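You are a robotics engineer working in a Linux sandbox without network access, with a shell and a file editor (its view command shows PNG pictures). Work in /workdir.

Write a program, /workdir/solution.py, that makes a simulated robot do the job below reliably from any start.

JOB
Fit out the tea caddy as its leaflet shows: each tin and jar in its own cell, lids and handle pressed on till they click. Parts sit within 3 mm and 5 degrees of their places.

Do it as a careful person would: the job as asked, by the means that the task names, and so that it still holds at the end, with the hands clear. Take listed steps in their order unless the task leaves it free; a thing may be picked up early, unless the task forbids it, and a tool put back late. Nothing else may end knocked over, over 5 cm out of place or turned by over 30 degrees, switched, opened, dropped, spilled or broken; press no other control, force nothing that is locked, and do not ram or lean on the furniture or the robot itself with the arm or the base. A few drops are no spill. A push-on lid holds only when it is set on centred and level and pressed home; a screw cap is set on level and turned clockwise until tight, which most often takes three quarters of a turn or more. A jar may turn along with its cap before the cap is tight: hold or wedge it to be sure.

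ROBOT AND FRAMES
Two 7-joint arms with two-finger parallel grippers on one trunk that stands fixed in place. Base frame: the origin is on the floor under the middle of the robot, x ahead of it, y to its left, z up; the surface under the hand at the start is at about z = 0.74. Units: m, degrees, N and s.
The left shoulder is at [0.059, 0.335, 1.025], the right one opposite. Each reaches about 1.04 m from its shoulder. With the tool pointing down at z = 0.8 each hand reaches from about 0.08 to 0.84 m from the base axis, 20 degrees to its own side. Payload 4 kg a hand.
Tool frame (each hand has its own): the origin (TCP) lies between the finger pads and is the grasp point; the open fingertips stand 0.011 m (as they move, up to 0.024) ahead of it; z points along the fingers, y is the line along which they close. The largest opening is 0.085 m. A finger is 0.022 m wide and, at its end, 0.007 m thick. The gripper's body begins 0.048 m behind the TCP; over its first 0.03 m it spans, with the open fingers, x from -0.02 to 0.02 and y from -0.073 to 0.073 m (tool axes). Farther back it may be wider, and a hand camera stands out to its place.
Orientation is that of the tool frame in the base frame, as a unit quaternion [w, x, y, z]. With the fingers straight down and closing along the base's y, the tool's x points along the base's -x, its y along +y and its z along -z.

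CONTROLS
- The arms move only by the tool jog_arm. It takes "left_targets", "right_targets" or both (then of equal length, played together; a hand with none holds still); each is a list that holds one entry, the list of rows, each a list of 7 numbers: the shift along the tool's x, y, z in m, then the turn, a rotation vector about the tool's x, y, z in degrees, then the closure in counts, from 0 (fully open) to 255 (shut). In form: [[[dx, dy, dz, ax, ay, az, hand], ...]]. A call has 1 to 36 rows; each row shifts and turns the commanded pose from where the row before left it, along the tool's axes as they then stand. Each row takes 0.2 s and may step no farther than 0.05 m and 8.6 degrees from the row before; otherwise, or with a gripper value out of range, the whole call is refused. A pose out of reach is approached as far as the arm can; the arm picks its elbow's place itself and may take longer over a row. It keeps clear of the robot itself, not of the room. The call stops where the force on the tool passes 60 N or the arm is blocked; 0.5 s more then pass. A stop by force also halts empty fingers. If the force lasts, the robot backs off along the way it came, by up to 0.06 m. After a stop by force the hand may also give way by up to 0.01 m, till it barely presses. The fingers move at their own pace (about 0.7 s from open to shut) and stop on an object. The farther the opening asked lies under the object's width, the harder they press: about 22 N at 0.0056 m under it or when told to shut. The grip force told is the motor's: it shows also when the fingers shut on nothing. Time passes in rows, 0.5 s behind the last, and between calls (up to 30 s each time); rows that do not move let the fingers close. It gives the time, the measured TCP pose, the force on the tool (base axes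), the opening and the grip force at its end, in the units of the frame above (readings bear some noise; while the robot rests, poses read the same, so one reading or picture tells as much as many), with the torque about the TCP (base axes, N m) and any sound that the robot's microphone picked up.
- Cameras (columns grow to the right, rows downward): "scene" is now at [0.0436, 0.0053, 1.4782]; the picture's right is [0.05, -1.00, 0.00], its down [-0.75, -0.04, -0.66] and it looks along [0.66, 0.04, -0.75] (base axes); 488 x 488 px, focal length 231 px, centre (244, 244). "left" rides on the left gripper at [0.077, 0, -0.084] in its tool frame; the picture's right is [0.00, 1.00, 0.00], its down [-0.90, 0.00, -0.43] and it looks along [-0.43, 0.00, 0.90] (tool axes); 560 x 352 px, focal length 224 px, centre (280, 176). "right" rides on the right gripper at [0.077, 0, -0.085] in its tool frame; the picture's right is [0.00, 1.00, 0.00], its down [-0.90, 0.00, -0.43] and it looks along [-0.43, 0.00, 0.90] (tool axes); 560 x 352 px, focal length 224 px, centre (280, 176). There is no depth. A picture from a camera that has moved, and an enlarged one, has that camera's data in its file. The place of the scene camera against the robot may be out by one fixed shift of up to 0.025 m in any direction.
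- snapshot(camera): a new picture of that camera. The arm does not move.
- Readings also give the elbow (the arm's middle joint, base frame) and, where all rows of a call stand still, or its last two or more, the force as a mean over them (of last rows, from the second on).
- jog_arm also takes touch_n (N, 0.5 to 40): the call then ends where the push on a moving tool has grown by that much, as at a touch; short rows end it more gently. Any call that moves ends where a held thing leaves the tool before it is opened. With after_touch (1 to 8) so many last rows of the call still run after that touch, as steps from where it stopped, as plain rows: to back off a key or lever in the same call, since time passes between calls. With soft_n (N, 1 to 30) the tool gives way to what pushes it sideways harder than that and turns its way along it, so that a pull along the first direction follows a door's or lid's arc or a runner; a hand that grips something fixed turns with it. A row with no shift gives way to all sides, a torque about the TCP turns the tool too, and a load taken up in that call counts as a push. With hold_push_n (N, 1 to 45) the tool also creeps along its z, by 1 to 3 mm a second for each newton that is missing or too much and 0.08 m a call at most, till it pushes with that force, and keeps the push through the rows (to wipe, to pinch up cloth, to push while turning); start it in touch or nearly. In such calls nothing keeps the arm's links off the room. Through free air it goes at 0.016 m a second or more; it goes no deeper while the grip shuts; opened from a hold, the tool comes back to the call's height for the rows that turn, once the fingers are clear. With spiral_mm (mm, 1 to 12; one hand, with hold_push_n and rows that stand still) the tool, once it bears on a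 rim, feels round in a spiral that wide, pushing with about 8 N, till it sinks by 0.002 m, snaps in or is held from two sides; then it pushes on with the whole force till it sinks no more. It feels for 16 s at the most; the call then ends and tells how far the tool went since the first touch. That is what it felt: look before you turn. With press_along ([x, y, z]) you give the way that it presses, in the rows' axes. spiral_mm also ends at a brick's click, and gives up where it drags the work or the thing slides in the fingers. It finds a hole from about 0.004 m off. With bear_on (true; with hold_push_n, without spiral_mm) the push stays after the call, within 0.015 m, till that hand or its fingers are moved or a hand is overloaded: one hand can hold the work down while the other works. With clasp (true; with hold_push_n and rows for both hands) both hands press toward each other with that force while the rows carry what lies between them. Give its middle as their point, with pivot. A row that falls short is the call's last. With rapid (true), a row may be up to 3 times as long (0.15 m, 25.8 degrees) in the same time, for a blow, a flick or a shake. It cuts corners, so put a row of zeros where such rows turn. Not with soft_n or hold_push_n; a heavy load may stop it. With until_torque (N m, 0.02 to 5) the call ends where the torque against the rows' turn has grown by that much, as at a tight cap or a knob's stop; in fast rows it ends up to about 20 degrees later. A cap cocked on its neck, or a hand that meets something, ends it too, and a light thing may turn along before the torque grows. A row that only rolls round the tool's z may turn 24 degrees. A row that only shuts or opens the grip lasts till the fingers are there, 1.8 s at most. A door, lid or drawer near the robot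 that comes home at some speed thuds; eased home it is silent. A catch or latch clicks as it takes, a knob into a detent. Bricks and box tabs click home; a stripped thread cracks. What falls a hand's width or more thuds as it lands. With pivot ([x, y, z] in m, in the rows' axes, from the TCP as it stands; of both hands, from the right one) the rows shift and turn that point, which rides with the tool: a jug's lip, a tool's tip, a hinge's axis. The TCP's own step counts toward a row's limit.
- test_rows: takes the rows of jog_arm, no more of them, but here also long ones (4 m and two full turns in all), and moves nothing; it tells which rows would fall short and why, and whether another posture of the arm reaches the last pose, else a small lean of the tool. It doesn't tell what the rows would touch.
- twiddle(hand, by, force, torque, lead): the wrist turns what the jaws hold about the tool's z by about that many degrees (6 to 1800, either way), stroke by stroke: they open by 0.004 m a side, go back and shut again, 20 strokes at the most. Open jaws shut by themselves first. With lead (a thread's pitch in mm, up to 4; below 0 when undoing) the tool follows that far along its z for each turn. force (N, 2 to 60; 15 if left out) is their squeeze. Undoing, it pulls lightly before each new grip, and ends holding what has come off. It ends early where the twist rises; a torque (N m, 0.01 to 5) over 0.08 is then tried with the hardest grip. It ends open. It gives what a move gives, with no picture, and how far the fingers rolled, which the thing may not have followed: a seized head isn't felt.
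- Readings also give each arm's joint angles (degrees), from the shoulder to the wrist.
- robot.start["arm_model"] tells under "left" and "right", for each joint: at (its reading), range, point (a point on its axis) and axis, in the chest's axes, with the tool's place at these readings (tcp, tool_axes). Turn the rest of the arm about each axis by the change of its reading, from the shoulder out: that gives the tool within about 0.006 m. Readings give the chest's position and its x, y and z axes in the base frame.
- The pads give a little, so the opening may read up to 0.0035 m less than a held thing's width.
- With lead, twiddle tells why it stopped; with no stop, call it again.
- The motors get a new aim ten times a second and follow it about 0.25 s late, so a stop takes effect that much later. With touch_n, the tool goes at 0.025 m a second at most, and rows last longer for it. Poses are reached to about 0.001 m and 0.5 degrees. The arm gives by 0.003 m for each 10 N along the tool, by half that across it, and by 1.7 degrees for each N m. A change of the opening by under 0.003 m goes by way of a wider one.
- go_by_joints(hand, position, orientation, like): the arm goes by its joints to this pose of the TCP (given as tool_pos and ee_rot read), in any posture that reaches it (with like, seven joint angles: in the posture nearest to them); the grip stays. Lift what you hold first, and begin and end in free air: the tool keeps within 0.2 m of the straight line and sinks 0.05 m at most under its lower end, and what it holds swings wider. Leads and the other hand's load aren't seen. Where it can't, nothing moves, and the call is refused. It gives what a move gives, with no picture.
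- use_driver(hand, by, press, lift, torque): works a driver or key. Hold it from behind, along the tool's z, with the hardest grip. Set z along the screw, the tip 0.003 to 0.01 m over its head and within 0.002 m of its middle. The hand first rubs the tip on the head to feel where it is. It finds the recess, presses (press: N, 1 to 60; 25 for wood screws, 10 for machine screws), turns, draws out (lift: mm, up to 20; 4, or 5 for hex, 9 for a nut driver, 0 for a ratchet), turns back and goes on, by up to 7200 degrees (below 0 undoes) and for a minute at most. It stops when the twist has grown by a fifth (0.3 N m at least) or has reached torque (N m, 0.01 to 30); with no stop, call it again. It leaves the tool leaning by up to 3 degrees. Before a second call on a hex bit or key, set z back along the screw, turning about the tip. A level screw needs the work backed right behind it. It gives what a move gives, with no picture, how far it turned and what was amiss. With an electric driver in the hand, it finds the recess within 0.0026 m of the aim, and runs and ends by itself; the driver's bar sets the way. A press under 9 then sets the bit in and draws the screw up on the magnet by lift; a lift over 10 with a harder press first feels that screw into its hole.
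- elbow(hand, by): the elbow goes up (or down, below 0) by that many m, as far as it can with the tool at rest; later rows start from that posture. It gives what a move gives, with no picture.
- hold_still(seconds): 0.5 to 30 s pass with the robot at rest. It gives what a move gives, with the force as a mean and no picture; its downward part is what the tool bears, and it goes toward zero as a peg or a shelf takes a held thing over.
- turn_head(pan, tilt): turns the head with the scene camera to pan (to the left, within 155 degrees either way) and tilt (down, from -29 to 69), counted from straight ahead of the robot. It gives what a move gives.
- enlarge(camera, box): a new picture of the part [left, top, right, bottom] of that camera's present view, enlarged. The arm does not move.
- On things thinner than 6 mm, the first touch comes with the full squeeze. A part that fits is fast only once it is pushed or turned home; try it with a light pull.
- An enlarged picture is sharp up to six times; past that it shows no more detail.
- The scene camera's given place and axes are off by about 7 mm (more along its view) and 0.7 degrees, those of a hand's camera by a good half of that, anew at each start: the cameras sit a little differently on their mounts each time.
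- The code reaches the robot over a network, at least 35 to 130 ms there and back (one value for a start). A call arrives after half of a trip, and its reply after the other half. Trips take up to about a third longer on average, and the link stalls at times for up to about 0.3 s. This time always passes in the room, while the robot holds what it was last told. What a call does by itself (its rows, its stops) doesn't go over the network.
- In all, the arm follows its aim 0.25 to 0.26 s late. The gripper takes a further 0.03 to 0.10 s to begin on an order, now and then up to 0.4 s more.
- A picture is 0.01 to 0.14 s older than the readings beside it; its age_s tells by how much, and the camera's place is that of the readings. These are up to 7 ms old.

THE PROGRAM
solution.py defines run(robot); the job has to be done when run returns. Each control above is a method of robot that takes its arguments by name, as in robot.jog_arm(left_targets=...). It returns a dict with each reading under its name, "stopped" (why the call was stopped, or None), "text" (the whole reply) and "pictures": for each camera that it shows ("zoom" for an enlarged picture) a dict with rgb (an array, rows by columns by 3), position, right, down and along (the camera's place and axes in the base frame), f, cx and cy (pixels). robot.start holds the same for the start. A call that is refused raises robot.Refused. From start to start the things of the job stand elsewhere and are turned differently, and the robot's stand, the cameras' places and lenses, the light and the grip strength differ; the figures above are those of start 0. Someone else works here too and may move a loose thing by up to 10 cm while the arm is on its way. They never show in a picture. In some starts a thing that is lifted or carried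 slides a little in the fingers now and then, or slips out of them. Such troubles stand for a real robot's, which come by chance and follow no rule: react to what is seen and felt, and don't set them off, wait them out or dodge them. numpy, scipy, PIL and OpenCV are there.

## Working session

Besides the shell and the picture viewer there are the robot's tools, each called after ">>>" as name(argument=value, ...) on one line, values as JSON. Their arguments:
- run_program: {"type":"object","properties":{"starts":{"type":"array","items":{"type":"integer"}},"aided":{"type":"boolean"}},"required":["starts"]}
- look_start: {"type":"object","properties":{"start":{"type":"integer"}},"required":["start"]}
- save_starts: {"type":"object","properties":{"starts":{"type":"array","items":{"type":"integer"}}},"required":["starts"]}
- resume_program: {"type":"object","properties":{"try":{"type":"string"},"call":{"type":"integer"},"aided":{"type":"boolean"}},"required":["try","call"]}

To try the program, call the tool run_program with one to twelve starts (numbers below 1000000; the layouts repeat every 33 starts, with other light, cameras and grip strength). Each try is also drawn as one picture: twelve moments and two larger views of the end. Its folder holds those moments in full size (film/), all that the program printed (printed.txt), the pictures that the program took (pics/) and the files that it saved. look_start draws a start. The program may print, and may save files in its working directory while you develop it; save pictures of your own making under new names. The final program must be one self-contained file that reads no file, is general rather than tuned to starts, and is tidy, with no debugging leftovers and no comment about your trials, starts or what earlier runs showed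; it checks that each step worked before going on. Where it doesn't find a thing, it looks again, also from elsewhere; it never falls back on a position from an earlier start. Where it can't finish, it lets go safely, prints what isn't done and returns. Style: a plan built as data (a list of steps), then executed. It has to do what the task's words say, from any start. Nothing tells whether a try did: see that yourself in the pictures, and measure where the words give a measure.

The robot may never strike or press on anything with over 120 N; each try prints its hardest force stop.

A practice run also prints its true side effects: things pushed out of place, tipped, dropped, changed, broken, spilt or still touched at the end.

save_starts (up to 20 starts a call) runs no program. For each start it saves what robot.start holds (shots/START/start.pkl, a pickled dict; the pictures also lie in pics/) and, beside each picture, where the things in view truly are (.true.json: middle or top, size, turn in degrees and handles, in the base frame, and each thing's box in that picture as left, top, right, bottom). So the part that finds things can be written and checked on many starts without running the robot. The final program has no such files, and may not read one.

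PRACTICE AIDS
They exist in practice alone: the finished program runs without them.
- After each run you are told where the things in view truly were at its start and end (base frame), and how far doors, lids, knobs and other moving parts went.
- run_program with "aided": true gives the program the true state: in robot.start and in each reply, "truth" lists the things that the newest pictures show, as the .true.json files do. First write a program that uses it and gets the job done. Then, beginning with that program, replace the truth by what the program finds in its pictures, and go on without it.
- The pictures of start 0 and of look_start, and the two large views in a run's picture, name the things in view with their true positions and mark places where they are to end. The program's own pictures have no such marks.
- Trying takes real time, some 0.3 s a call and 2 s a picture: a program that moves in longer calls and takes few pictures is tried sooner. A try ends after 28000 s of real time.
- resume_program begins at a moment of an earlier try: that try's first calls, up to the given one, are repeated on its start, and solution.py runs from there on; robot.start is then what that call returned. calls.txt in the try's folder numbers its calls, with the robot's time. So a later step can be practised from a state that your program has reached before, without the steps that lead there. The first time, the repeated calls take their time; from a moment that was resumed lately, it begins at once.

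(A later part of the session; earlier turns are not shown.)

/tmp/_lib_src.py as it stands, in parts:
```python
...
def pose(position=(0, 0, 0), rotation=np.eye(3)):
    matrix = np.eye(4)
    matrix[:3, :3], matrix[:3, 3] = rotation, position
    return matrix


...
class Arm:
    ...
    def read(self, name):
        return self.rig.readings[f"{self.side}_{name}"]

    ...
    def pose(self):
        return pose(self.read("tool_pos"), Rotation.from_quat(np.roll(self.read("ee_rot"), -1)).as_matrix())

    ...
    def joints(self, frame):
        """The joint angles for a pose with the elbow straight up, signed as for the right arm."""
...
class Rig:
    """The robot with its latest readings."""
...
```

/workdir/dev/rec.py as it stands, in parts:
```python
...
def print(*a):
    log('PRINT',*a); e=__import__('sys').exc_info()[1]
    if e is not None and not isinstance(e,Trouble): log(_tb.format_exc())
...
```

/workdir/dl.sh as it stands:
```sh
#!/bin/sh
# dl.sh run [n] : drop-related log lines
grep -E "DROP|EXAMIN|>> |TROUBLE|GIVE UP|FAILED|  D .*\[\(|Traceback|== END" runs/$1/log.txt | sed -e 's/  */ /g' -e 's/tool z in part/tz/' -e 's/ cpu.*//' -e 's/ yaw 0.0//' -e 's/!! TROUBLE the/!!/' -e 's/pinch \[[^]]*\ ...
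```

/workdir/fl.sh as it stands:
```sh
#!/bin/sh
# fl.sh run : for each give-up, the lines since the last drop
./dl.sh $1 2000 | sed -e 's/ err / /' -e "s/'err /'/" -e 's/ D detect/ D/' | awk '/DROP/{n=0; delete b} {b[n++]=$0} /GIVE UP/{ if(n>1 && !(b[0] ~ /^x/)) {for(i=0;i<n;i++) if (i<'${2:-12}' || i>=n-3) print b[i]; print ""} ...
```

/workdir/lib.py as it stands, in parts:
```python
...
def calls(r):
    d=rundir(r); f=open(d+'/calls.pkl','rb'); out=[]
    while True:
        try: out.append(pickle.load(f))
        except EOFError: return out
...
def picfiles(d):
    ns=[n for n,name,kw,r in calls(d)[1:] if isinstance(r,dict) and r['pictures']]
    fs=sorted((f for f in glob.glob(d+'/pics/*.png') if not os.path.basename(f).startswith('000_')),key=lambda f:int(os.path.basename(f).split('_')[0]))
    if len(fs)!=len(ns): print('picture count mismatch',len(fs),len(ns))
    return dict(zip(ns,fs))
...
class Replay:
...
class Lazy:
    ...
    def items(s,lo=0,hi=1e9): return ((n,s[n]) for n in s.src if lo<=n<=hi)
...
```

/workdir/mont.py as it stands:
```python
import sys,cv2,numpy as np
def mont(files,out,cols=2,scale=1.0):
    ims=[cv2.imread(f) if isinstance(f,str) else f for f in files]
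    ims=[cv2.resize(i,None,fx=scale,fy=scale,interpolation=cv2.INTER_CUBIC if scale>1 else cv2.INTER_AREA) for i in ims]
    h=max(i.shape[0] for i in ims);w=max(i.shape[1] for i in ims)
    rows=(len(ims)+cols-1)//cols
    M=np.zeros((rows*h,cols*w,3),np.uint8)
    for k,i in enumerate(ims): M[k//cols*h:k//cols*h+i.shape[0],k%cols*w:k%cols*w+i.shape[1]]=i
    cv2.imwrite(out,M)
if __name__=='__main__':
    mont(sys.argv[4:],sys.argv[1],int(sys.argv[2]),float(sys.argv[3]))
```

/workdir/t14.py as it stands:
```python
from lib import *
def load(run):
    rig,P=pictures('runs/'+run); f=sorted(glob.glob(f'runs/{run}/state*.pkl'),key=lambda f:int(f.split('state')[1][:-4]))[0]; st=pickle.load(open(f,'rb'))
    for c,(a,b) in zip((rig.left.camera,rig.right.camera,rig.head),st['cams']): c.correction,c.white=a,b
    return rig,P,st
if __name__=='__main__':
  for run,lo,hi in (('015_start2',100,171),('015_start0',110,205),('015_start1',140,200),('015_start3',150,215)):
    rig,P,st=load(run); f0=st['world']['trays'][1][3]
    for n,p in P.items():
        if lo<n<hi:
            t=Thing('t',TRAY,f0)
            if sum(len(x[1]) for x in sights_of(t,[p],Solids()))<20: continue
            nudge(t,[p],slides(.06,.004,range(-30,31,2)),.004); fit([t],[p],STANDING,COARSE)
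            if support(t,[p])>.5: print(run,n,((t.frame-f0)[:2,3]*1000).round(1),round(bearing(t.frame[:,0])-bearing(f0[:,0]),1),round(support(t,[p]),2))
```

```bash
cd /workdir && for s in 79 84 85 86 87; do echo "#### $s"; ./fl.sh 023_start$s 10; done | sed -n '12,200p'
```

```text
 DROP sugar foot [ 451. -273.1 802.6]
!! sugar slipped out of the hand
 EXAMINE sugar [ 447.6 -325.9 764.3] 90 [-1.4 3.1 -0.7] lean 90.0/90
 EXAMINED [ 447.7 -328.4 764.3] 90 [-1.3 0.6 -0.7] lean 90.0/90
 D_fallen [('sugar', [448.0, -328.0, 764.0], 90, '[-1.3 0.6 -0.7] lean 90.0/90')] lost []
 >> pick right cost 5.4  tz [0.59, -0.0, -0.81] at [ 461.2 -372.7 773.9]
      3 !! TROUBLE no free way for the left hand
!! GIVE UP 14 sugar

#### 84
 DROP green tea foot [701.8 -44.7 784.9]
!! green tea slipped out of the hand
 EXAMINE green tea [682.8 9.9 764.3] 90 [ 5.8 -12.1 -0.7] lean 90.0/90
 EXAMINED [676.9 21.2 765.4] 89 [-0.1 -0.8 0.4] lean 89.1/90
 D_fallen [('green tea', [677.0, 21.0, 765.0], 89, '[-0.1 -0.8 0.4] lean 89.1/90')] lost []
 >> pick left cost 14.8  tz [0.87, -0.0, -0.5] at [668.7 49.7 779. ]
      2 !! TROUBLE no free way for the right hand
!! green tea slipped out of the hand
 EXAMINE green tea [517.1 123.5 829.3] 90 [ 23.1 -402.5 64.3] lean 90.0/90
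 EXAMINED None
 >> pick left cost 25.8  tz [-0.95, -0.0, -0.31] at [470.1 514.7 782.5]
 >> pick left cost 1.0  tz [0.0, -0.0, -1.0] at [ 330.2 -182.8 812.5]
!! GIVE UP 5 green tea

 >> pick right cost 2.1  tz [0.41, -0.0, -0.91] at [ 819.5 -428.2 815.1]
 >> pick right cost 3.9  tz [-0.41, -0.0, -0.91] at [ 563. -177.4 771.8]
!! GIVE UP 9 lid on the green tea

#### 85
 DROP LD foot [659.6 363.9 768.7]
!! LD slipped out of the hand
 EXAMINE LD [744.5 361.8 765.6] 45 [103.5 -3.2 2.6] yaw 3.0 lean 45.0/90
 EXAMINED None
 EXAMINE LD [678.2 356.3 778.1] 45 [37.2 -8.7 15.1] yaw 2.9 lean 45.0/90
 EXAMINED [645. 424.4 764.9] 90 [ 4. 59.4 1.9] yaw 0.4 lean 90.0/90
 D_fallen [('LD', [645.0, 424.0, 765.0], 90, '[ 4. 59.4 1.9] yaw 0.4 lean 90.0/90')] lost []
 >> pick left cost 13.4  tz [0.26, -0.97, -0.0] at [646.5 450.7 788.3]
 >> hand_over left cost 0.8  tz [0.26, -0.97, 0.0] at [ 600. 0. 1000.]
!! LD can't be set down in this hold
 >> pick left cost 1.6  tz [0.0, -0.0, -1.0] at [ 490.4 -149.5 785.5]
      3 !! LD does not go home
!! GIVE UP 3 LD

#### 86
 DROP lid foot [657.2 105.4 874. ]
!! lid slipped out of the hand
 EXAMINE lid [476.4 50. 840.1] 180 [-180.6 -56. 9.1] lean 180.0/0
 EXAMINED None
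 EXAMINE lid [617.4 116.3 817.6] 90 [-39.6 10.3 -13.4] lean 90.0/0
 EXAMINED None
 EXAMINE lid [585.3 88.4 857.6] 90 [-71.7 -17.6 26.6] lean 90.0/0
 EXAMINED None
 EXAMINE lid [437.7 66.5 812.6] 90 [-219.3 -39.5 -18.4] lean 90.0/0
 EXAMINED None
 D [('lid', [737.0, 123.0, 748.0], 0, '[ 81.5 13.8 -82.4] lean 0.0/0')] lost []
      3 !! lid does not go home
!! GIVE UP 8 lid on the black tea

 DROP lid foot [ 682.7 -436.8 769.7]
!! lid slipped out of the hand
 D [('lid', [680.0, -435.0, 748.0], 0, '[ 134.2 -505. -82.4] lean 0.0/0')] lost []
 >> pick right cost 2.4  tz [0.0, -0.0, -1.0] at [ 680.2 -435. 764.1]
!! GIVE UP 4 black tea

#### 87
 DROP SD foot [597.7 387.4 843.2]
!! SD slipped out of the hand
 EXAMINE SD [684.3 356.9 800.6] 45 [116.3 41.9 49.6] yaw -89.0 lean 45.0/90
 EXAMINED None
 EXAMINE SD [679.6 426.3 778.1] 45 [ 74.6 -43.7 12.1] yaw 89.9 lean 45.0/0
 EXAMINED None
 EXAMINE SD [590.5 457.6 782.2] 0 [-14.5 -12.4 16.2] yaw -0.0 lean 0.0/0
 EXAMINED None
 EXAMINE SD [746. 457. 765.6] 45 [141. -13. -0.4] yaw 89.8 lean 45.0/0
 EXAMINED None
 >> pick left cost 3.3  tz [0.0, -0.0, -1.0] at [604.8 468.8 791.5]
      5 !! TROUBLE no grip on the SD is free
!! GIVE UP 2 SD

      5 !! TROUBLE no grip on the LD is free
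!! GIVE UP 3 LD

 DROP mint tea foot [ 811.8 -197.8 828.6]
!! mint tea slipped out of the hand
 EXAMINE mint tea [ 800. -177.9 764.3] 90 [-1. 0.1 -0.7] lean 90.0/90
 EXAMINED [ 802. -177. 764.3] 90 [ 1. 1. -0.7] lean 90.0/90
 D_fallen [('mint tea', [802.0, -177.0, 764.0], 90, '[ 1. 1. -0.7] lean 90.0/90')] lost []
 >> pick right cost 1.6  tz [0.21, -0.0, -0.98] at [ 822.9 -287.8 821.7]
 >> put_down right cost 1.6  tz [0.21, 0.0, -0.98] at [ 333. -183. 822.5]
      4 !! TROUBLE no grip on the mint tea is free
!! GIVE UP 6 mint tea

 DROP lid foot [ 457. -106.8 843. ]
!! lid slipped out of the hand
 D [('lid', [455.0, -108.0, 748.0], 0, '[-1. 1.2 -0.4] lean 0.0/0')] lost []
 >> pick left cost 2.4  tz [0.0, -0.0, -1.0] at [ 455. -107.8 764.1]
 >> pick right cost 2.5  tz [0.0, -0.0, -1.0] at [ 637. -101.8 769.1]
!! GIVE UP 10 lid on the mint tea
```

```bash
cd /workdir && n=$(grep -n "DROP sugar" runs/023_start79/log.txt | cut -d: -f1); tail -n +$n runs/023_start79/log.txt | grep -v -E "^[0-9]+ (enlarge|snapshot)" | sed -e 's/  */ /g' -e 's/, / /g' | awk '/>> pick/{p=1} p' | cut -c1-150 | head -44
```

```text
 >> pick right cost 5.4 pinch [ 0. 0. 68.8] tool z in part [0.59 -0.0 -0.81] at [ 461.2 -372.7 773.9] cpu 266
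810 1091.3 jog r 1 [0.4623 -0.2612 0.9158] F [-0.7 0.2 1.2] w 0.0571 
812 1098.2 jog r 27 [0.4877 -0.4556 0.8686] F [-1.0 0.4 0.5] w 0.0571 
813 1098.9 jog r 1 [0.4868 -0.4584 0.8374] F [0.8 1.2 -0.4] w 0.0571 
 M sugar True [0.72 0.6] d [-0.2 0.5 -0. ] [0. 0. 0.3] err [-1.5 1.1 -0.7] yaw 0.0 lean 90.0/90
815 1100.1 jog r 2 [0.4694 -0.4023 0.7957] F [-0.5 0.6 1.4] w 0.0571 
 M sugar True [0.5 0.49] d [ 0.1 -1.8 -0. ] [ 0. 0. -0.] err [-1.4 -0.7 -0.7] yaw 0.0 lean 90.0/90
817 1101.1 jog r 1 [0.4681 -0.397 0.7911] F [0.9 -0.1 -0.7] w 0.0571 
818 1103.3 jog r 8 {'touch_n': 4} [0.462 -0.3737 0.7748] F [-0.8 0.8 0.6] w 0.0571 
819 1104.1 jog r 1 [0.4621 -0.374 0.7751] F [0.4 0.1 -0.3] w 0.0571 
820 1105.8 jog r 1 [0.4621 -0.3741 0.7752] F [0.3 -0.3 0.4] w 0.0417 
821 1107.2 jog r 4 [0.4613 -0.374 0.8055] F [0.0 0.7 -1.2] w 0.0417 
822 1108.6 jog r 4 [0.4619 -0.3742 0.8351] F [0.1 0.7 -1.3] w 0.0417 
823 1109.8 jog r 3 [0.4614 -0.3736 0.9257] F [0.2 -0.5 -1.7] w 0.0417 
825 1113.4 jog r 15 [0.545 0.0718 0.9429] F [0.0 -0.9 -1.9] w 0.0412 
 M caddy True [0.95 0.95] d [-1.3 1.8 0. ] [0. 0. 0.2] err [-1.3 2.2 -0.1] yaw 0.1 lean 0.0/0
 M held sugar True [0.46 0.37] d [-0.7 0.5 1.3] [-0.3 -0.3 -0. ] err [-2. 1.6 1.5] yaw 0.0 lean 0.4/3
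828 1114.9 jog r 2 [0.5438 0.0721 0.8833] F [-0.1 -0.1 0.0] w 0.0412 
 M caddy True [0.99 0.99] d [-0.1 -0.1 0. ] [ 0. 0. -0.] err [-1.4 2.1 -0.1] yaw 0.1 lean 0.0/0
 M held sugar None [] d [0. 0. 0.] [-0. -0. -0.] err [-2.4 2.1 1.8] yaw 0.0 lean 0.0/2
!! TROUBLE no free way for the left hand
PRINT sugar: no free way for the left hand
== RECOVER call 831
832 1116.5 jog r 2 [0.5436 0.0729 0.9278] F [-0.3 -0.6 -1.6] w 0.0412 
834 1120.0 jog r 14 [0.3601 -0.4791 1.0706] F [0.2 0.4 -0.8] w 0.0412 
 M caddy True [0.89 0.89] d [ 1.4 -1.8 0. ] [ 0. -0. -0.1] err [ 0.1 0.3 -0.1] yaw -0.0 lean 0.0/0
 M long divider True [0.88 0.88] d [-0. 0. 0.] [ 0. -0. 0.] err [ 0. -0.6 -0. ] yaw 0.5 lean 41.0/44
 M handle True [0.9 0.9] d [-0. -0.1 -0. ] [ 0. -0. 0.] 
 M honey True [0.9 0.9] d [-0. -0. -0.] [-0. -0. -0.] 
== STEP 14 sugar call 840 t 1120.0 cpu 269
842 1126.9 jog r 14 [0.5424 0.0728 0.9415] F [0.4 -0.3 -1.4] w 0.0412 
 M caddy True [0.95 0.95] d [-1.1 1.7 0. ] [0. 0. 0.1] err [-1. 2. -0.1] yaw 0.1 lean 0.0/0
 M held sugar True [0.55 0.5] d [ 0.4 -0. 1. ] [ 0.1 0.1 -0. ] err [-1.7 1.7 3. ] yaw 0.0 lean 0.3/2
845 1129.1 jog r 2 [0.5404 0.0769 0.8814] F [0.2 0.5 -2.3] w 0.0412 
 M caddy True [0.95 0.95] d [-0.4 -0.1 0. ] [-0. 0. 0.] err [-1.4 1.9 -0.1] yaw 0.1 lean 0.0/0
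 M held sugar None [0.33 0.36] d [0. 0. 0.] [-0. -0. -0.] err [-2.4 1.8 1.9] yaw 0.0 lean 0.1/2
!! TROUBLE no free way for the left hand
PRINT sugar: no free way for the left hand
== RECOVER call 848
849 1131.0 jog r 2 [0.5417 0.0756 0.929] F [0.9 0.6 -1.8] w 0.0412 
851 1134.5 jog r 14 [0.3601 -0.4797 1.0669] F [1.0 0.4 -2.2] w 0.0412 
 M caddy True [0.89 0.89] d [ 1.5 -1.6 0. ] [ 0. -0. -0.1] err [ 0.1 0.3 -0.1] yaw -0.0 lean 0.0/0
 M long divider True [0.9 0.9] d [ 0. -0. 0.] [ 0. -0. -0.] err [ 0. -0.6 -0. ] yaw 0.5 lean 41.0/44
 M handle True [0.91 0.91] d [-0. -0. -0.] [ 0. -0. 0.] 
```

```bash
cd /workdir && cat t19.py t10.py | cut -c1-220
```

```text
from t14 import *
def world_at(run,n):
    """world from the saved state at call n"""
    rig,P=pictures('runs/'+run); st=pickle.load(open(f'runs/{run}/state{n}.pkl','rb'))
    for c,(a,b) in zip((rig.left.camera,rig.right.camera,rig.head),st['cams']): c.correction,c.white=a,b
    def thaw(x):
        if isinstance(x,tuple) and x[0]=='T': return Thing(x[1],globals()[x[2]],x[3])
        if isinstance(x,tuple) and x[0]=='S': return Solids(**x[1])
        return [thaw(y) for y in x] if isinstance(x,list) else x
    w=World(rig)
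    for k,v in st['world'].items(): setattr(w,k,thaw(v))
    w.was_held=[thaw(a[2]) for a in st['arms'] if a[2]]
    return w,P
def states(run): return sorted(int(f.split('state')[1][:-4]) for f in glob.glob(f'runs/{run}/state*.pkl'))
from lib import *
import time
rig,_=pictures('runs/013_start7')
def kind_of(k): return JAR if 'jar' in k else LID if 'lid' in k else TIN
def true_world(s):
    T=truth(s); w=World(rig); v=T['long divider']['centre']; c=T['tea caddy']
    w.caddy=Thing('caddy',CADDY,upright([*c['centre'][:2],.74],c['yaw']))
    h=Thing('handle',HANDLE,upright([v[0]+.041,v[1],.745],90)); w.trays=[Thing('t',TRAY,upright([v[0]-.061,v[1]+d,.74])) for d in (0,-.63)]
    leaf=Thing('l',LEAFLET,upright([v[0]+.214,v[1]-.316,.74])); far,left=v[0]+.274,v[1]+.246
    fence = Solids.box((far, -1, TABLE), (far + 0.1, 1, 1.6)) + Solids.box((0, left, TABLE), (far, left + 0.1, 1.6))
    w.leaflet=leaf; w.fence_in(); w.rack=Thing('rack',RACK,h.frame); w.loose=[Thing(n,k,h.frame@p) for n,k,p in RACK_PLACES]
    for k,x in T.items():
        if 'jar' in k or 'tin' in k: w.loose.append(Thing('lid' if 'lid' in k else k[:-4],kind_of(k),upright([*x['centre'][:2],x['foot_top_z'][0]])))
    return w
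X=[-.0885,-.0295,.0295,.0885]
PL=[('short divider',upright((x,0,.01),90)) for x in (-.059,0,.059)]+[('long divider',upright((0,0,.01)))]+[(n,upright((x,.0295,.01))) for n,x in zip(('black tea','green tea','mint tea','lemon tea'),X)]+[('lid',upright((
def desc(g):
    t=inv(g.hold.frame); return f"{g.arm.side[0].upper()}{np.degrees(np.arctan2(t[0,2],-t[2,2])):.0f}"+(f"r{np.degrees(np.arcsin(t[1,2])):.0f}" if abs(t[1,2])>.05 else '')+(f"x{g.hold.pinch[0]*1000:.0f}" if g.hold.pinch[
def plan(w,n,goal):
    h=Handler(w); pl=h.planner
    try: t,g=h.choose(n,goal)
    except Trouble as e: return None,f'[{n} FAIL]'
    out=desc(g)
    if not pl.placing(g.arm,t,goal,g.hold):
        r=pl.relaying(g.arm,t,goal,g.hold)
        if r: out=f"[{n[:3]} {out} relay {(r.tool@r.hold.frame)[:2,3].round(2)}]"
        else: r=pl.passing(g.arm,t,goal,g.hold); out=f"[{n[:3]} {out} pass {desc(r.taker)}]"
    return t,out
if __name__=='__main__':
  for s in map(int,sys.argv[1:]):
    w=true_world(s); out=[]; t0=time.time()
    for n,p in PL[:int(os.environ.get('N',99))]:
        goal=w.caddy.frame@p; c=[t for t in w.loose if t.name==n]
        if not c: w.seated.append(Thing(n,LID,goal)); continue
        t,o=plan(w,n,goal); out.append(o); t=t or c[0]
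        w.loose.remove(t); t.frame=goal; w.seated.append(t)
    print(s,' '.join(out),round(time.time()-t0),flush=True)
```

```bash
cd /workdir && n=$(grep -n "DROP coffee" runs/023_start83/log.txt | cut -d: -f1); tail -n +$n runs/023_start83/log.txt | grep -v -E "^[0-9]+ (enlarge|snapshot)" | grep -v "M [^h ]\|M  " | sed -e 's/  */ /g' -e 's/, / /g' | awk '/>> pick/{p=1} p' | cut -c1-260 | sed -n '9,62p'
```

```text
656 871.8 jog r 1 [0.5146 -0.433 0.7771] F [0.1 -0.6 0.3] w 0.0571 
657 873.3 jog r 1 [0.5146 -0.433 0.7772] F [-0.1 0.1 -0.1] w 0.0416 
658 874.7 jog r 4 [0.5151 -0.4325 0.8078] F [-0.3 1.1 -1.4] w 0.0416 
659 876.1 jog r 4 [0.5147 -0.4332 0.8367] F [0.2 0.1 -1.1] w 0.0416 
660 877.2 jog r 2 [0.514 -0.4334 0.9238] F [-0.9 -0.1 -1.5] w 0.0416 
662 881.2 jog r 15 [0.5366 0.1885 0.9421] F [0.0 0.2 -1.7] w 0.0412 
 M held coffee True [0.55 0.98] d [ 1.7 -0.3 -4.4] [-1.1 -1.7 -0. ] err [-5.2 5.2 -2.2] yaw 0.0 lean 1.9/15
666 883.4 jog l 4 [0.3615 0.4792 1.2469] F [0.4 -0.2 -0.8] w 0.0851 
667 test_rows {'left hand would fall short': 'row 19 20 21 22 23 24 25 (row 19: joint 6 at its end (1 is at the shoulder); short by 0.016 m and 6.0 degrees; no clear posture reaches the last'}
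668 go_by_joints REFUSED it found no way there; nothing moved
!! TROUBLE go_by_joints was refused: it found no way there; nothing moved
PRINT coffee: go_by_joints was refused: it found no way there; nothing moved
== RECOVER call 668
669 885.0 jog l 4 [0.3574 0.4784 1.098] F [0.7 -0.3 -0.1] w 0.0851 
670 885.9 jog l 1 [0.3591 0.4801 1.0694] F [0.0 0.0 -0.2] w 0.0851 
672 890.1 jog r 16 [0.3616 -0.4784 1.0676] F [0.0 0.9 -1.8] w 0.0412 
673 890.9 jog r 1 [0.3608 -0.4791 1.0689] F [-0.3 0.7 -2.2] w 0.0412 
== STEP 12 coffee call 679 t 890.9 cpu 128
681 898.5 jog r 16 [0.5413 0.1873 0.9488] F [0.5 0.8 -0.1] w 0.0412 
 M held coffee True [0.95 0.95] d [-0.3 -0.4 0. ] [ 0.1 0. -0. ] err [-6.5 3.5 -2. ] yaw 0.0 lean 0.3/13
684 900.1 jog r 2 [0.5359 0.1877 0.8882] F [-3.9 0.1 0.9] w 0.0412 
 M held coffee None [0.28 0.43] d [0. 0. 0.] [ 0. -0. 0.] err [-22.5 5.7 -19.5] yaw 0.0 lean 0.3/58
689 903.7 jog l 7 [0.5949 0.3412 0.9929] F [0.8 -0.9 0.1] w 0.0851 
 M held coffee True [0.28 0.46] d [15.4 -3.7 4.6] [2.4 9.5 0. ] err [ -7.5 2.2 -14.6] yaw 0.0 lean 9.9/59
691 905.5 jog r 3 [0.5192 0.1881 0.87] F [0.2 -0.1 -0.9] w 0.0412 
692 906.3 jog r 1 [0.518 0.19 0.869] F [-0.3 0.4 -1.3] w 0.0412 
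693 908.9 jog r 10 {'touch_n': 2} [0.5177 0.1906 0.8496] F [-0.4 -0.9 -1.0] w 0.0412 
694 910.4 jog r 20 {'touch_n': 5} [0.5173 0.1906 0.8476] F [-0.2 0.2 -1.6] w 0.0412 ): the force on the tool changed by as muc 
695 912.7 jog r 19 {'touch_n': 7.5} [0.5138 0.1927 0.8348] F [-1.3 0.2 -1.9] w 0.0414 ): the force on the tool changed by as muc 
 PRESS coffee False [-3.6 2.1 9.3] []
696 914.5 jog r 6 [0.5146 0.1933 0.8781] F [-1.2 0.5 -1.1] w 0.0414 
697 915.4 jog r 1 [0.5157 0.1918 0.8783] F [0.1 0.9 -1.0] w 0.0414 
 M held coffee True [0.39 0.54] d [-16.9 3.7 19.4] [ 5.8 24.8 0.3] err [-23.2 6.2 -3. ] yaw 0.0 lean 25.4/84
 M held coffee None [0.44 0.44] d [0. 0. 0.] [-0. -0. 0.] err [-23.2 6.2 -2. ] yaw 0.0 lean 25.4/84
!! TROUBLE the coffee can't be set down in this hold
PRINT coffee: the coffee can't be set down in this hold
== RECOVER call 701
703 918.8 jog l 7 [0.3601 0.4794 1.0713] F [-0.6 1.4 0.2] w 0.0851 
704 920.3 jog l 1 [0.3617 0.479 1.0698] F [0.0 0.0 0.3] w 0.0851 
705 921.4 jog r 2 [0.5267 0.2074 0.9185] F [-0.4 0.6 -2.2] w 0.0414 
707 926.2 jog r 17 [0.3611 -0.4788 1.0707] F [0.5 0.3 -1.2] w 0.0414 
708 927.8 jog r 1 [0.3601 -0.4801 1.0709] F [1.3 -0.2 -1.9] w 0.0414 
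== STEP 12 coffee call 714 t 927.8 cpu 133
 >> hand_over right cost 0.2 pinch [ 0. 0. 69.7] tool z in part [0.99 0.0 -0.16] at [ 600. 0. 1000.] cpu 134
716 937.1 jog r 24 [0.5982 0.0018 1.0015] F [-0.5 0.0 -1.4] w 0.0414 
717 938.1 jog l 1 [0.3615 0.4787 1.0701] F [-0.5 -0.5 -0.1] w 0.0573 
719 941.4 jog l 13 [0.6236 0.1061 1.0788] F [-0.8 -1.1 0.8] w 0.0573 
720 942.2 jog l 1 [0.6262 0.1061 1.0817] F [0.0 -0.5 0.0] w 0.0573 
 M held coffee None [0.35 0.37] d [0. 0. 0.] [ 0. 0. -0.] err [ 1.4 -24. 3.1] yaw 0.0 lean 44.6/70
723 943.8 jog l 2 [0.6114 0.0675 1.0396] F [-0.9 -0.3 0.4] w 0.0573 
724 944.6 jog l 1 [0.6128 0.0678 1.0389] F [1.1 -0.6 -0.5] w 0.0573 
 M held coffee None [0.25 0.39] d [0. 0. 0.] [-0. 0. -0.] err [ 1.6 -24. 3.1] yaw 0.0 lean 44.5/70
726 945.8 jog l 1 [0.6097 0.0599 1.0323] F [-0.1 -0.3 0.6] w 0.0573 
727 948.0 jog l 8 {'touch_n': 4} [0.6022 0.0436 1.011] F [0.2 2.7 1.0] w 0.0579 
```

```bash
cd /workdir && grep -B4 "go_by_joints REFUSED" runs/023_start83/log.txt | sed -e 's/  */ /g' -e 's/, / /g' | cut -c1-250 | sed -n '7,26p'; grep -h "REFUSED" runs/02*/log.txt runs/019*/log.txt | cut -d' ' -f2- | cut -c1-100 | sort | uniq -c; grep -c "go_ " runs/022*/log.txt | cut -d: -f2 | tr '\n' ' '; grep -h "would fall short" runs/02*/log.txt | sed -e 's/.*(row [0-9]*: //' -e 's/short by [0-9.]* m and [0-9.]* degrees//' | cut -c1-110 | sort | uniq -c | sort -rn | head
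```

```text
757 989.3 jog l 5 [0.6118 0.0656 1.0354] F [-1.2 -0.4 -0.7] w 0.0565 
759 993.4 jog l 13 [0.3595 0.4782 1.0687] F [0.1 -0.1 -0.4] w 0.0565 
 >> put_down right cost 0.0 pinch [ 0. 0. 69.7] tool z in part [0.99 0.0 -0.16] at [410. 70.7 789. ] cpu 140
760 test_rows {'right hand would fall short': 'row 4 5 6 7 8 (row 4: joint 1 at its end (1 is at the shoulder); short by 0.008 m and 2.0 degrees; another posture of the arm reaches the last pos'}
761 go_by_joints REFUSED it found no way there; nothing moved
--
807 1058.9 jog r 4 [0.5519 -0.1633 0.8554] F [1.0 0.3 -1.6] w 0.0416 
808 1060.4 jog r 4 [0.551 -0.1648 0.8854] F [0.3 0.1 -1.4] w 0.0416 
809 1061.4 jog r 2 [0.4779 -0.1896 0.9241] F [0.4 -0.4 -1.7] w 0.0416 
810 test_rows {'right hand would fall short': 'row 4 5 6 (row 4: joint 1 at its end (1 is at the shoulder); short by 0.022 m and 0.0 degrees; another posture of the arm reaches the last pose)'}
811 go_by_joints REFUSED it found no way there; nothing moved
--
 M sugar True [0.64 0.67] d [-1.7 0.9 -0. ] [-0. -0. 0.] err [-0.9 0.7 -0.3] yaw 0.0 lean 0.0/0
 M handle True [0.87 0.8] d [-0. 0. -0.] [-0. 0. -0.] 
== STEP 13 cocoa call 819 t 1064.4 cpu 154
820 test_rows {'right hand would fall short': 'row 11 12 13 14 15 (row 11: joint 1 at its end (1 is at the shoulder); short by 0.007 m and 1.0 degrees; another posture of the arm reaches the la'}
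821 go_by_joints REFUSED it found no way there; nothing moved
--
 M sugar True [0.68 0.61] d [ 0.1 -0. 0. ] [-0. 0. 0.] err [-0.8 0.7 -0.3] yaw 0.0 lean 0.0/0
 M handle True [0.86 0.86] d [-0. 0. -0.] [-0. 0. 0.] 
     11 go_by_joints REFUSED it found no way there; nothing moved
0 0 0 1 0 0 0 0 0 0       6 joint 1 at its end (1 is at the shoulder); ; another posture of the arm reaches the last pose)'}
      3 joint 1 at its end (1 is at the shoulder); ; another posture of the arm reaches the la'}
      1 joint 6 at its end (1 is at the shoulder); ; no clear posture reaches the last'}
      1 joint 1 at its end (1 is at the shoulder); ; another posture of the arm reaches the last pos'}
      1 joint 1 at its end (1 is at the shoulder); ; another posture of the arm reaches the last po'}
```

```bash
cd /workdir && cat > t34.py <<'EOF'
from lib import *
d='runs/'+sys.argv[1]; C=calls(d); side=sys.argv[2]; a,b=map(int,sys.argv[3:5]); rp=Replay(d); rig=Rig(rp); arm=getattr(rig,side)
if len(sys.argv)>5: print({k:v for k,v in rp.start['arm_model'][side].items() if k in('range','at')})
for n,nm,k,r in C[1:]:
    if isinstance(r,dict): rig.readings.update(r)
    if a<=n<=b and (side+'_targets' in k or k.get('hand')==side):
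        if nm=='test_rows': continue
        if isinstance(r,str): print(n,nm,np.round(k['position'],3),np.round(k['like'])); continue
        print(n,nm[:3],arm.pose[:3,3].round(2),np.round(arm.read('joint angles')),(arm.joints(arm.pose)*np.where(np.arange(7)%2,1,-arm.sign)).round())
EOF
python t34.py 023_start83 right 672 825 1 | awk 'NR==1 || /^(67[23]|70[78]|716|7[6-9][0-9]|8[0-2][0-9])/' | cut -c1-250 | sed -e 's/  */ /g' | awk 'NR<12 || NR%3==0 || /go_/'
```

```text
{'at': [-3.04, 33.03, -40.96, 78.62, 21.46, 76.11, 141.73], 'range': [[-175.0, 175.0], [-126.0, 126.0], [-175.0, 175.0], [2.0, 145.0], [-175.0, 175.0], [-117.0, 117.0], [-175.0, 175.0]]}
672 jog [ 0.36 -0.48 1.07] [ 80. -12. 96. 100. 12. 78. -46.] [-25. 3. 0. 99. -0. 77. -34.]
673 jog [ 0.36 -0.48 1.07] [ 79. -12. 96. 100. 12. 78. -46.] [-26. 3. 0. 99. -0. 77. -34.]
707 jog [ 0.36 -0.48 1.07] [ 83. -26. 82. 100. 26. 85. -64.] [-25. 3. 0. 98. 0. 78. -35.]
708 jog [ 0.36 -0.48 1.07] [ 82. -26. 82. 100. 26. 85. -64.] [-26. 3. 0. 98. 0. 78. -35.]
716 jog [0.6 0. 1. ] [168. -77. 80. 53. 45. 88. 34.] [ 12. 51. 0. 51. -44. 88. 75.]
761 go_by_joints [0.41 0.071 0.908] [52. 42. 0. 70. 6. 75. 35.]
762 jog [0.6 0. 0.93] [166. -83. 82. 58. 48. 82. 35.] [ 12. 55. 0. 56. -44. 81. 81.]
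763 jog [ 0.6 -0. 0.92] [166. -83. 82. 59. 48. 82. 35.] [ 12. 55. 0. 57. -44. 81. 82.]
764 jog [ 0.6 -0. 0.92] [166. -83. 82. 60. 48. 81. 35.] [ 12. 55. 0. 58. -44. 80. 83.]
765 jog [ 0.6 -0. 0.96] [166. -80. 81. 57. 46. 84. 34.] [ 12. 53. 0. 55. -44. 84. 79.]
767 jog [ 0.36 -0.48 1.07] [ 82. -25. 83. 100. 24. 84. -63.] [-26. 3. 0. 98. -0. 78. -34.]
778 jog [ 0.55 -0.16 0.86] [163. -58. 111. 88. 55. 74. -45.] [20. 39. 0. 86. -0. 55. -5.]
782 jog [ 0.55 -0.16 0.83] [164. -61. 113. 90. 58. 70. -47.] [20. 42. 0. 88. -0. 50. -5.]
785 jog [ 0.55 -0.16 0.89] [163. -56. 109. 86. 54. 76. -44.] [20. 37. 0. 84. -0. 58. -5.]
788 jog [ 0.55 -0.16 0.92] [162. -54. 107. 83. 52. 80. -42.] [20. 35. 0. 81. -0. 64. -5.]
799 jog [ 0.55 -0.16 0.93] [162. -53. 107. 82. 50. 82. -40.] [19. 34. 0. 80. 0. 66. -4.]
804 jog [ 0.55 -0.16 0.82] [163. -61. 113. 90. 59. 70. -46.] [19. 42. 0. 88. 0. 50. -4.]
807 jog [ 0.55 -0.16 0.86] [162. -58. 111. 89. 56. 73. -45.] [19. 39. 0. 87. 0. 54. -4.]
811 go_by_joints [0.492 0.07 0.94 ] [ 43. 43. 0. 62. -0. 75. -28.]
821 go_by_joints [0.55 0.125 0.94 ] [ 43. 58. 0. 31. -0. 91. -28.]
```

```bash
cd /workdir && cat > t35.py <<'EOF'
from lib import *
for d in sorted(glob.glob('runs/022*')+glob.glob('runs/023*')):
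    C=calls(d); out=[]
    for side,sg in (('left',-1),('right',1)):
        J=np.array([r[side+'_joint angles'] for n,nm,k,r in C if isinstance(r,dict) and side+'_joint angles' in r]); N=[n for n,nm,k,r in C if isinstance(r,dict) and side+'_joint angles' in r]
        fl=J[:,1]<0; first=N[fl.argmax()] if fl.any() else None
        out.append(f"{side[0]} flipped {fl.mean():.2f} first {first} min j2 {J[:,1].min():.0f} max|j1| {abs(J[:,0]).max():.0f} max|j3| {abs(J[:,2]).max():.0f}")
    print(d[5:],*out,sep=' | ')
EOF
python t35.py
```

```text
022_start64 | l flipped 0.00 first None min j2 3 max|j1| 52 max|j3| 45 | r flipped 0.00 first None min j2 3 max|j1| 64 max|j3| 45
022_start69 | l flipped 0.00 first None min j2 1 max|j1| 52 max|j3| 40 | r flipped 0.00 first 565 min j2 -8 max|j1| 84 max|j3| 56
022_start70 | l flipped 0.00 first None min j2 3 max|j1| 52 max|j3| 40 | r flipped 0.00 first None min j2 4 max|j1| 54 max|j3| 80
022_start71 | l flipped 0.02 first 0 min j2 -37 max|j1| 140 max|j3| 134 | r flipped 0.00 first None min j2 3 max|j1| 46 max|j3| 57
022_start72 | l flipped 0.00 first None min j2 3 max|j1| 60 max|j3| 60 | r flipped 0.00 first None min j2 3 max|j1| 52 max|j3| 46
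022_start73 | l flipped 0.00 first None min j2 4 max|j1| 45 max|j3| 60 | r flipped 0.00 first None min j2 3 max|j1| 46 max|j3| 71
022_start74 | l flipped 0.00 first None min j2 3 max|j1| 45 max|j3| 43 | r flipped 0.00 first None min j2 3 max|j1| 55 max|j3| 42
022_start75 | l flipped 0.00 first None min j2 3 max|j1| 46 max|j3| 40 | r flipped 0.00 first None min j2 3 max|j1| 60 max|j3| 67
022_start76 | l flipped 0.00 first None min j2 3 max|j1| 48 max|j3| 41 | r flipped 0.00 first None min j2 3 max|j1| 45 max|j3| 58
022_start77 | l flipped 0.00 first None min j2 3 max|j1| 64 max|j3| 42 | r flipped 0.00 first None min j2 3 max|j1| 82 max|j3| 78
023_start78 | l flipped 0.00 first None min j2 3 max|j1| 64 max|j3| 59 | r flipped 0.00 first None min j2 4 max|j1| 82 max|j3| 88
023_start79 | l flipped 0.00 first None min j2 3 max|j1| 60 max|j3| 46 | r flipped 0.00 first None min j2 3 max|j1| 64 max|j3| 62
023_start80 | l flipped 0.00 first None min j2 3 max|j1| 52 max|j3| 41 | r flipped 0.00 first 922 min j2 -28 max|j1| 90 max|j3| 80
023_start81 | l flipped 0.00 first None min j2 3 max|j1| 91 max|j3| 104 | r flipped 0.00 first None min j2 3 max|j1| 46 max|j3| 48
023_start82 | l flipped 0.00 first None min j2 3 max|j1| 60 max|j3| 42 | r flipped 0.00 first None min j2 3 max|j1| 86 max|j3| 79
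023_start83 | l flipped 0.00 first None min j2 2 max|j1| 51 max|j3| 44 | r flipped 0.25 first 672 min j2 -83 max|j1| 173 max|j3| 119
023_start84 | l flipped 0.00 first None min j2 3 max|j1| 69 max|j3| 43 | r flipped 0.00 first None min j2 3 max|j1| 88 max|j3| 83
023_start85 | l flipped 0.00 first None min j2 3 max|j1| 54 max|j3| 51 | r flipped 0.00 first None min j2 3 max|j1| 70 max|j3| 81
023_start86 | l flipped 0.00 first None min j2 3 max|j1| 64 max|j3| 47 | r flipped 0.00 first None min j2 3 max|j1| 53 max|j3| 65
023_start87 | l flipped 0.00 first None min j2 3 max|j1| 72 max|j3| 51 | r flipped 0.00 first None min j2 3 max|j1| 68 max|j3| 67
```

```bash
cd /workdir && n=$(grep -n "DROP long" runs/023_start85/log.txt | cut -d: -f1); tail -n +$n runs/023_start85/log.txt | grep -v -E "^[0-9]+ (enlarge|snapshot)" | grep -E "^[0-9]+ .*(touch|push|w 0.00|w 0.03)|M held|>>|!!|PRESS|M +long" | sed -e 's/  */ /g' -e 's/, / /g' -e 's/long divider/LD/' -e 's/: the force on the tool changed by as muc/T/' | awk '/>> pick/{p=1} p' | grep -v "jog . [0-9]* \[" | cut -c1-150 | head -40
```

```text
 >> pick left cost 13.4 pinch [-20. 0. 20.] tool z in part [0.26 -0.97 -0.0] at [646.5 450.7 788.3] cpu 88
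 M LD True [0.62 0.6] d [-0.2 0.9 -0. ] [0. 0. 0.1] err [ 3.8 60.4 1.9] yaw 0.6 lean 90.0/90
 M LD True [0.71 0.72] d [-0.2 -0.2 -0. ] [ 0. -0. -0.3] err [ 3.5 60.2 1.9] yaw 0.3 lean 90.0/90
200 308.6 jog l 13 {'touch_n': 3} [0.646 0.4512 0.7835] F [-0.8 0.9 0.9] w 0.0528 
 >> hand_over left cost 0.8 pinch [-20. 0. 20.] tool z in part [0.26 -0.97 0.0] at [ 600. 0. 1000.] cpu 88
 M held LD True [0.28 0.73] d [ 1.6 -2.2 -3. ] [-0.3 0.3 0.3] err [-56.9 11.3 9.9] yaw 0.1 lean 44.7/45
 M held LD True [0.9 0.99] d [16. -3.1 -2.4] [ 0.6 0.1 -0.4] err [-41. 7.3 7.5] yaw -0.2 lean 45.3/45
216 328.6 jog r 8 {'touch_n': 4} [0.6684 -0.0488 0.9844] F [-0.5 0.1 -0.2] w 0.0183 
 M held LD True [0.54 0.61] d [-16.8 1.9 -0.2] [-0.2 -0.2 -0.1] err [-58.2 9.1 -0.3] yaw -0.2 lean 0.4/0
!! TROUBLE the LD can't be set down in this hold
 >> put_down right cost 2.2 pinch [29.5 0. 27. ] tool z in part [-0.0 0.0 -1.0] at [ 488.9 -131.3 784.9] cpu 94
 M held LD True [0.61 0.52] d [-0.7 1.5 -0.3] [ 0.5 -0.1 0.2] err [ 0.3 -57.8 -1.3] yaw 0.4 lean 0.7/0
247 369.1 jog r 10 {'touch_n': 2} [0.4903 -0.1318 0.7847] F [-0.5 -1.4 0.5] w 0.0048 )T 
 >> pick left cost 1.6 pinch [-29.5 0. 27. ] tool z in part [0.0 -0.0 -1.0] at [ 490.4 -149.5 785.5] cpu 95
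 M LD True [0.91 0.91] d [0.1 0.1 0. ] [ 0. -0. -0.1] err [ 0.5 -56.8 -0.1] yaw -0.1 lean 0.0/0
 M LD True [0.93 0.94] d [-0.1 -0.1 0. ] [ 0. -0. -0.] err [ 0.4 -56.9 -0.1] yaw -0.2 lean 0.0/0
263 391.7 jog l 8 {'touch_n': 4} [0.4924 -0.1489 0.786] F [-0.7 0.7 -0.7] w 0.0175 
 M held LD True [0.61 0.69] d [1.4 0. 0. ] [0.7 0. 0.1] err [57.7 -9.4 -0.5] yaw 0.4 lean 0.5/0
 M held LD True [0.77 0.73] d [ 0.4 0.3 -0. ] [0. 0.1 0. ] err [ 58.1 -10. -0.1] yaw -0.1 lean 0.0/1
283 410.7 jog l 10 {'touch_n': 2} [0.5375 0.0997 0.8281] F [0.1 -0.1 0.1] w 0.0046 Th 
284 416.2 jog l 25 {'hold_push_n': 2} [0.5374 0.1006 0.8276] F [1.3 0.2 0.9] w 0.0046 
 M held LD True [0.75 0.75] d [ 0.6 -0.6 0.8] [-0.1 -0.3 -0.4] err [57.9 -9.5 0.3] yaw -0.0 lean 0.4/1
293 423.9 jog l 10 {'touch_n': 2} [0.5375 0.0996 0.8275] F [0.7 0.2 1.0] w 0.0046 Th 
294 429.6 jog l 25 {'hold_push_n': 2} [0.5373 0.1 0.8276] F [-0.4 0.4 0.4] w 0.0046 
 M held LD True [0.73 0.74] d [-0.7 0.7 -0.8] [0.1 0.4 0.3] err [58.2 -8.7 -0.4] yaw 0.3 lean 0.5/1
301 435.4 jog l 10 {'touch_n': 2} [0.5379 0.0988 0.8277] F [0.0 0.2 0.6] w 0.0046 Th 
302 440.9 jog l 25 {'hold_push_n': 2} [0.5378 0.0992 0.8273] F [1.2 0.2 2.6] w 0.0046 
 M held LD True [0.71 0.71] d [0.5 0.1 0.1] [0. 0.1 0. ] err [57.8 -9.5 0.2] yaw 0.3 lean 0.1/1
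309 446.8 jog l 10 {'touch_n': 2} [0.5381 0.0987 0.8276] F [-0.5 -0.2 0.0] w 0.0046 Th 
310 452.3 jog l 25 {'hold_push_n': 2} [0.5383 0.0991 0.8276] F [0.9 -0.3 2.0] w 0.0046 
!! TROUBLE the LD does not go home
 M held LD True [0.67 0.67] d [-0.2 -0.2 -0.2] [0.1 0.4 0. ] err [57.9 -9. -0.4] yaw 0.1 lean 0.4/1
 M held LD True [0.71 0.7] d [-0.1 0.2 0.2] [-0.1 -0.4 -0.1] err [ 57.8 -10. 0.8] yaw 0.1 lean 0.5/1
338 481.8 jog l 10 {'touch_n': 2} [0.5376 0.0987 0.8276] F [-0.5 0.4 0.5] w 0.0046 Th 
339 487.4 jog l 25 {'hold_push_n': 2} [0.5381 0.0993 0.8273] F [0.7 0.0 2.0] w 0.0046 
 M held LD True [0.76 0.75] d [-0.2 -0.3 -0.6] [0.1 0.6 0. ] err [58.4 -9.5 -0.2] yaw -0.1 lean 0.6/1
346 493.1 jog l 10 {'touch_n': 2} [0.5374 0.0982 0.8288] F [0.4 0.1 -0.2] w 0.0046 Th 
347 498.7 jog l 25 {'hold_push_n': 2} [0.5376 0.099 0.8278] F [-0.3 1.2 1.8] w 0.0046 
 M held LD True [0.75 0.75] d [-0.2 0.1 -0.4] [0. 0.2 0.1] err [58.1 -9.3 -0.6] yaw -0.0 lean 0.3/1
354 504.4 jog l 10 {'touch_n': 2} [0.5382 0.0985 0.8286] F [0.4 -0.2 0.7] w 0.0046 Th 
```

```bash
cd /workdir && cat > t36.py <<'EOF'
# montage of pictures: t36.py run call call ...
from lib import *
d='runs/'+sys.argv[1]; F=picfiles(d); ims=[]
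for a in sys.argv[2:]:
    if ':' in a: d='runs/'+a.split(':')[0]; F=picfiles(d); a=a.split(':')[1]
    n=min((k for k in F if k>=int(a))); im=cv2.imread(F[n]); s=400/im.shape[0]; im=cv2.resize(im,None,fx=s,fy=s,interpolation=cv2.INTER_AREA); cv2.putText(im,str(n),(4,18),0,.6,(0,255,255),2); ims.append(im)
rows=[[]]
for im in ims:
    if sum(i.shape[1] for i in rows[-1])+im.shape[1]>1300: rows.append([])
    rows[-1].append(im)
R=[np.hstack(r) for r in rows]; W=max(r.shape[1] for r in R); cv2.imwrite('v/a.png',np.vstack([np.pad(r,((0,0),(0,W-r.shape[1]),(0,0))) for r in R]))
EOF
for s in 81 82 87 79; do grep -n -A40 "DROP \(short\|long\)" runs/023_start$s/log.txt | grep -E "DROP|enlarge|snapshot|EXAMINE " | sed -e 's/^[0-9]*[-:] *//' -e "s/ enlarge {'camera': '\(.\).*/\1/" -e 's/\(EXAMINE\).*/X/' -e 's/\(DROP ....\).*/\n\1/' | tr '\n' ' '; echo; done
```

```text
 DROP shor 77s 78s 79s 80s 81s 82s X 87l 90l 
 DROP shor 97s 98s 99s 100s 101s 102s X 107l 110l 
 DROP shor 60s 61s 62s 63s 64s 65s 70 snapshot {'camera': 'left'}   DROP shor 120s 121s 122s 123s 124s 125s X 131l 
 DROP shor 62s 63s 64s 65s 66s 67s 72 snapshot {'camera': 'left'}   DROP shor 170s 171s 172s 173s 174s 175s X 180l 184l  DROP long 269s 270s 271s 272s 273s 274s X 279l 282l 
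```

```bash
cd /workdir && python t36.py 023_start81 82 87 023_start82:102 107 023_start87:125 131 023_start79:274 282
```

```text
(no output)
```

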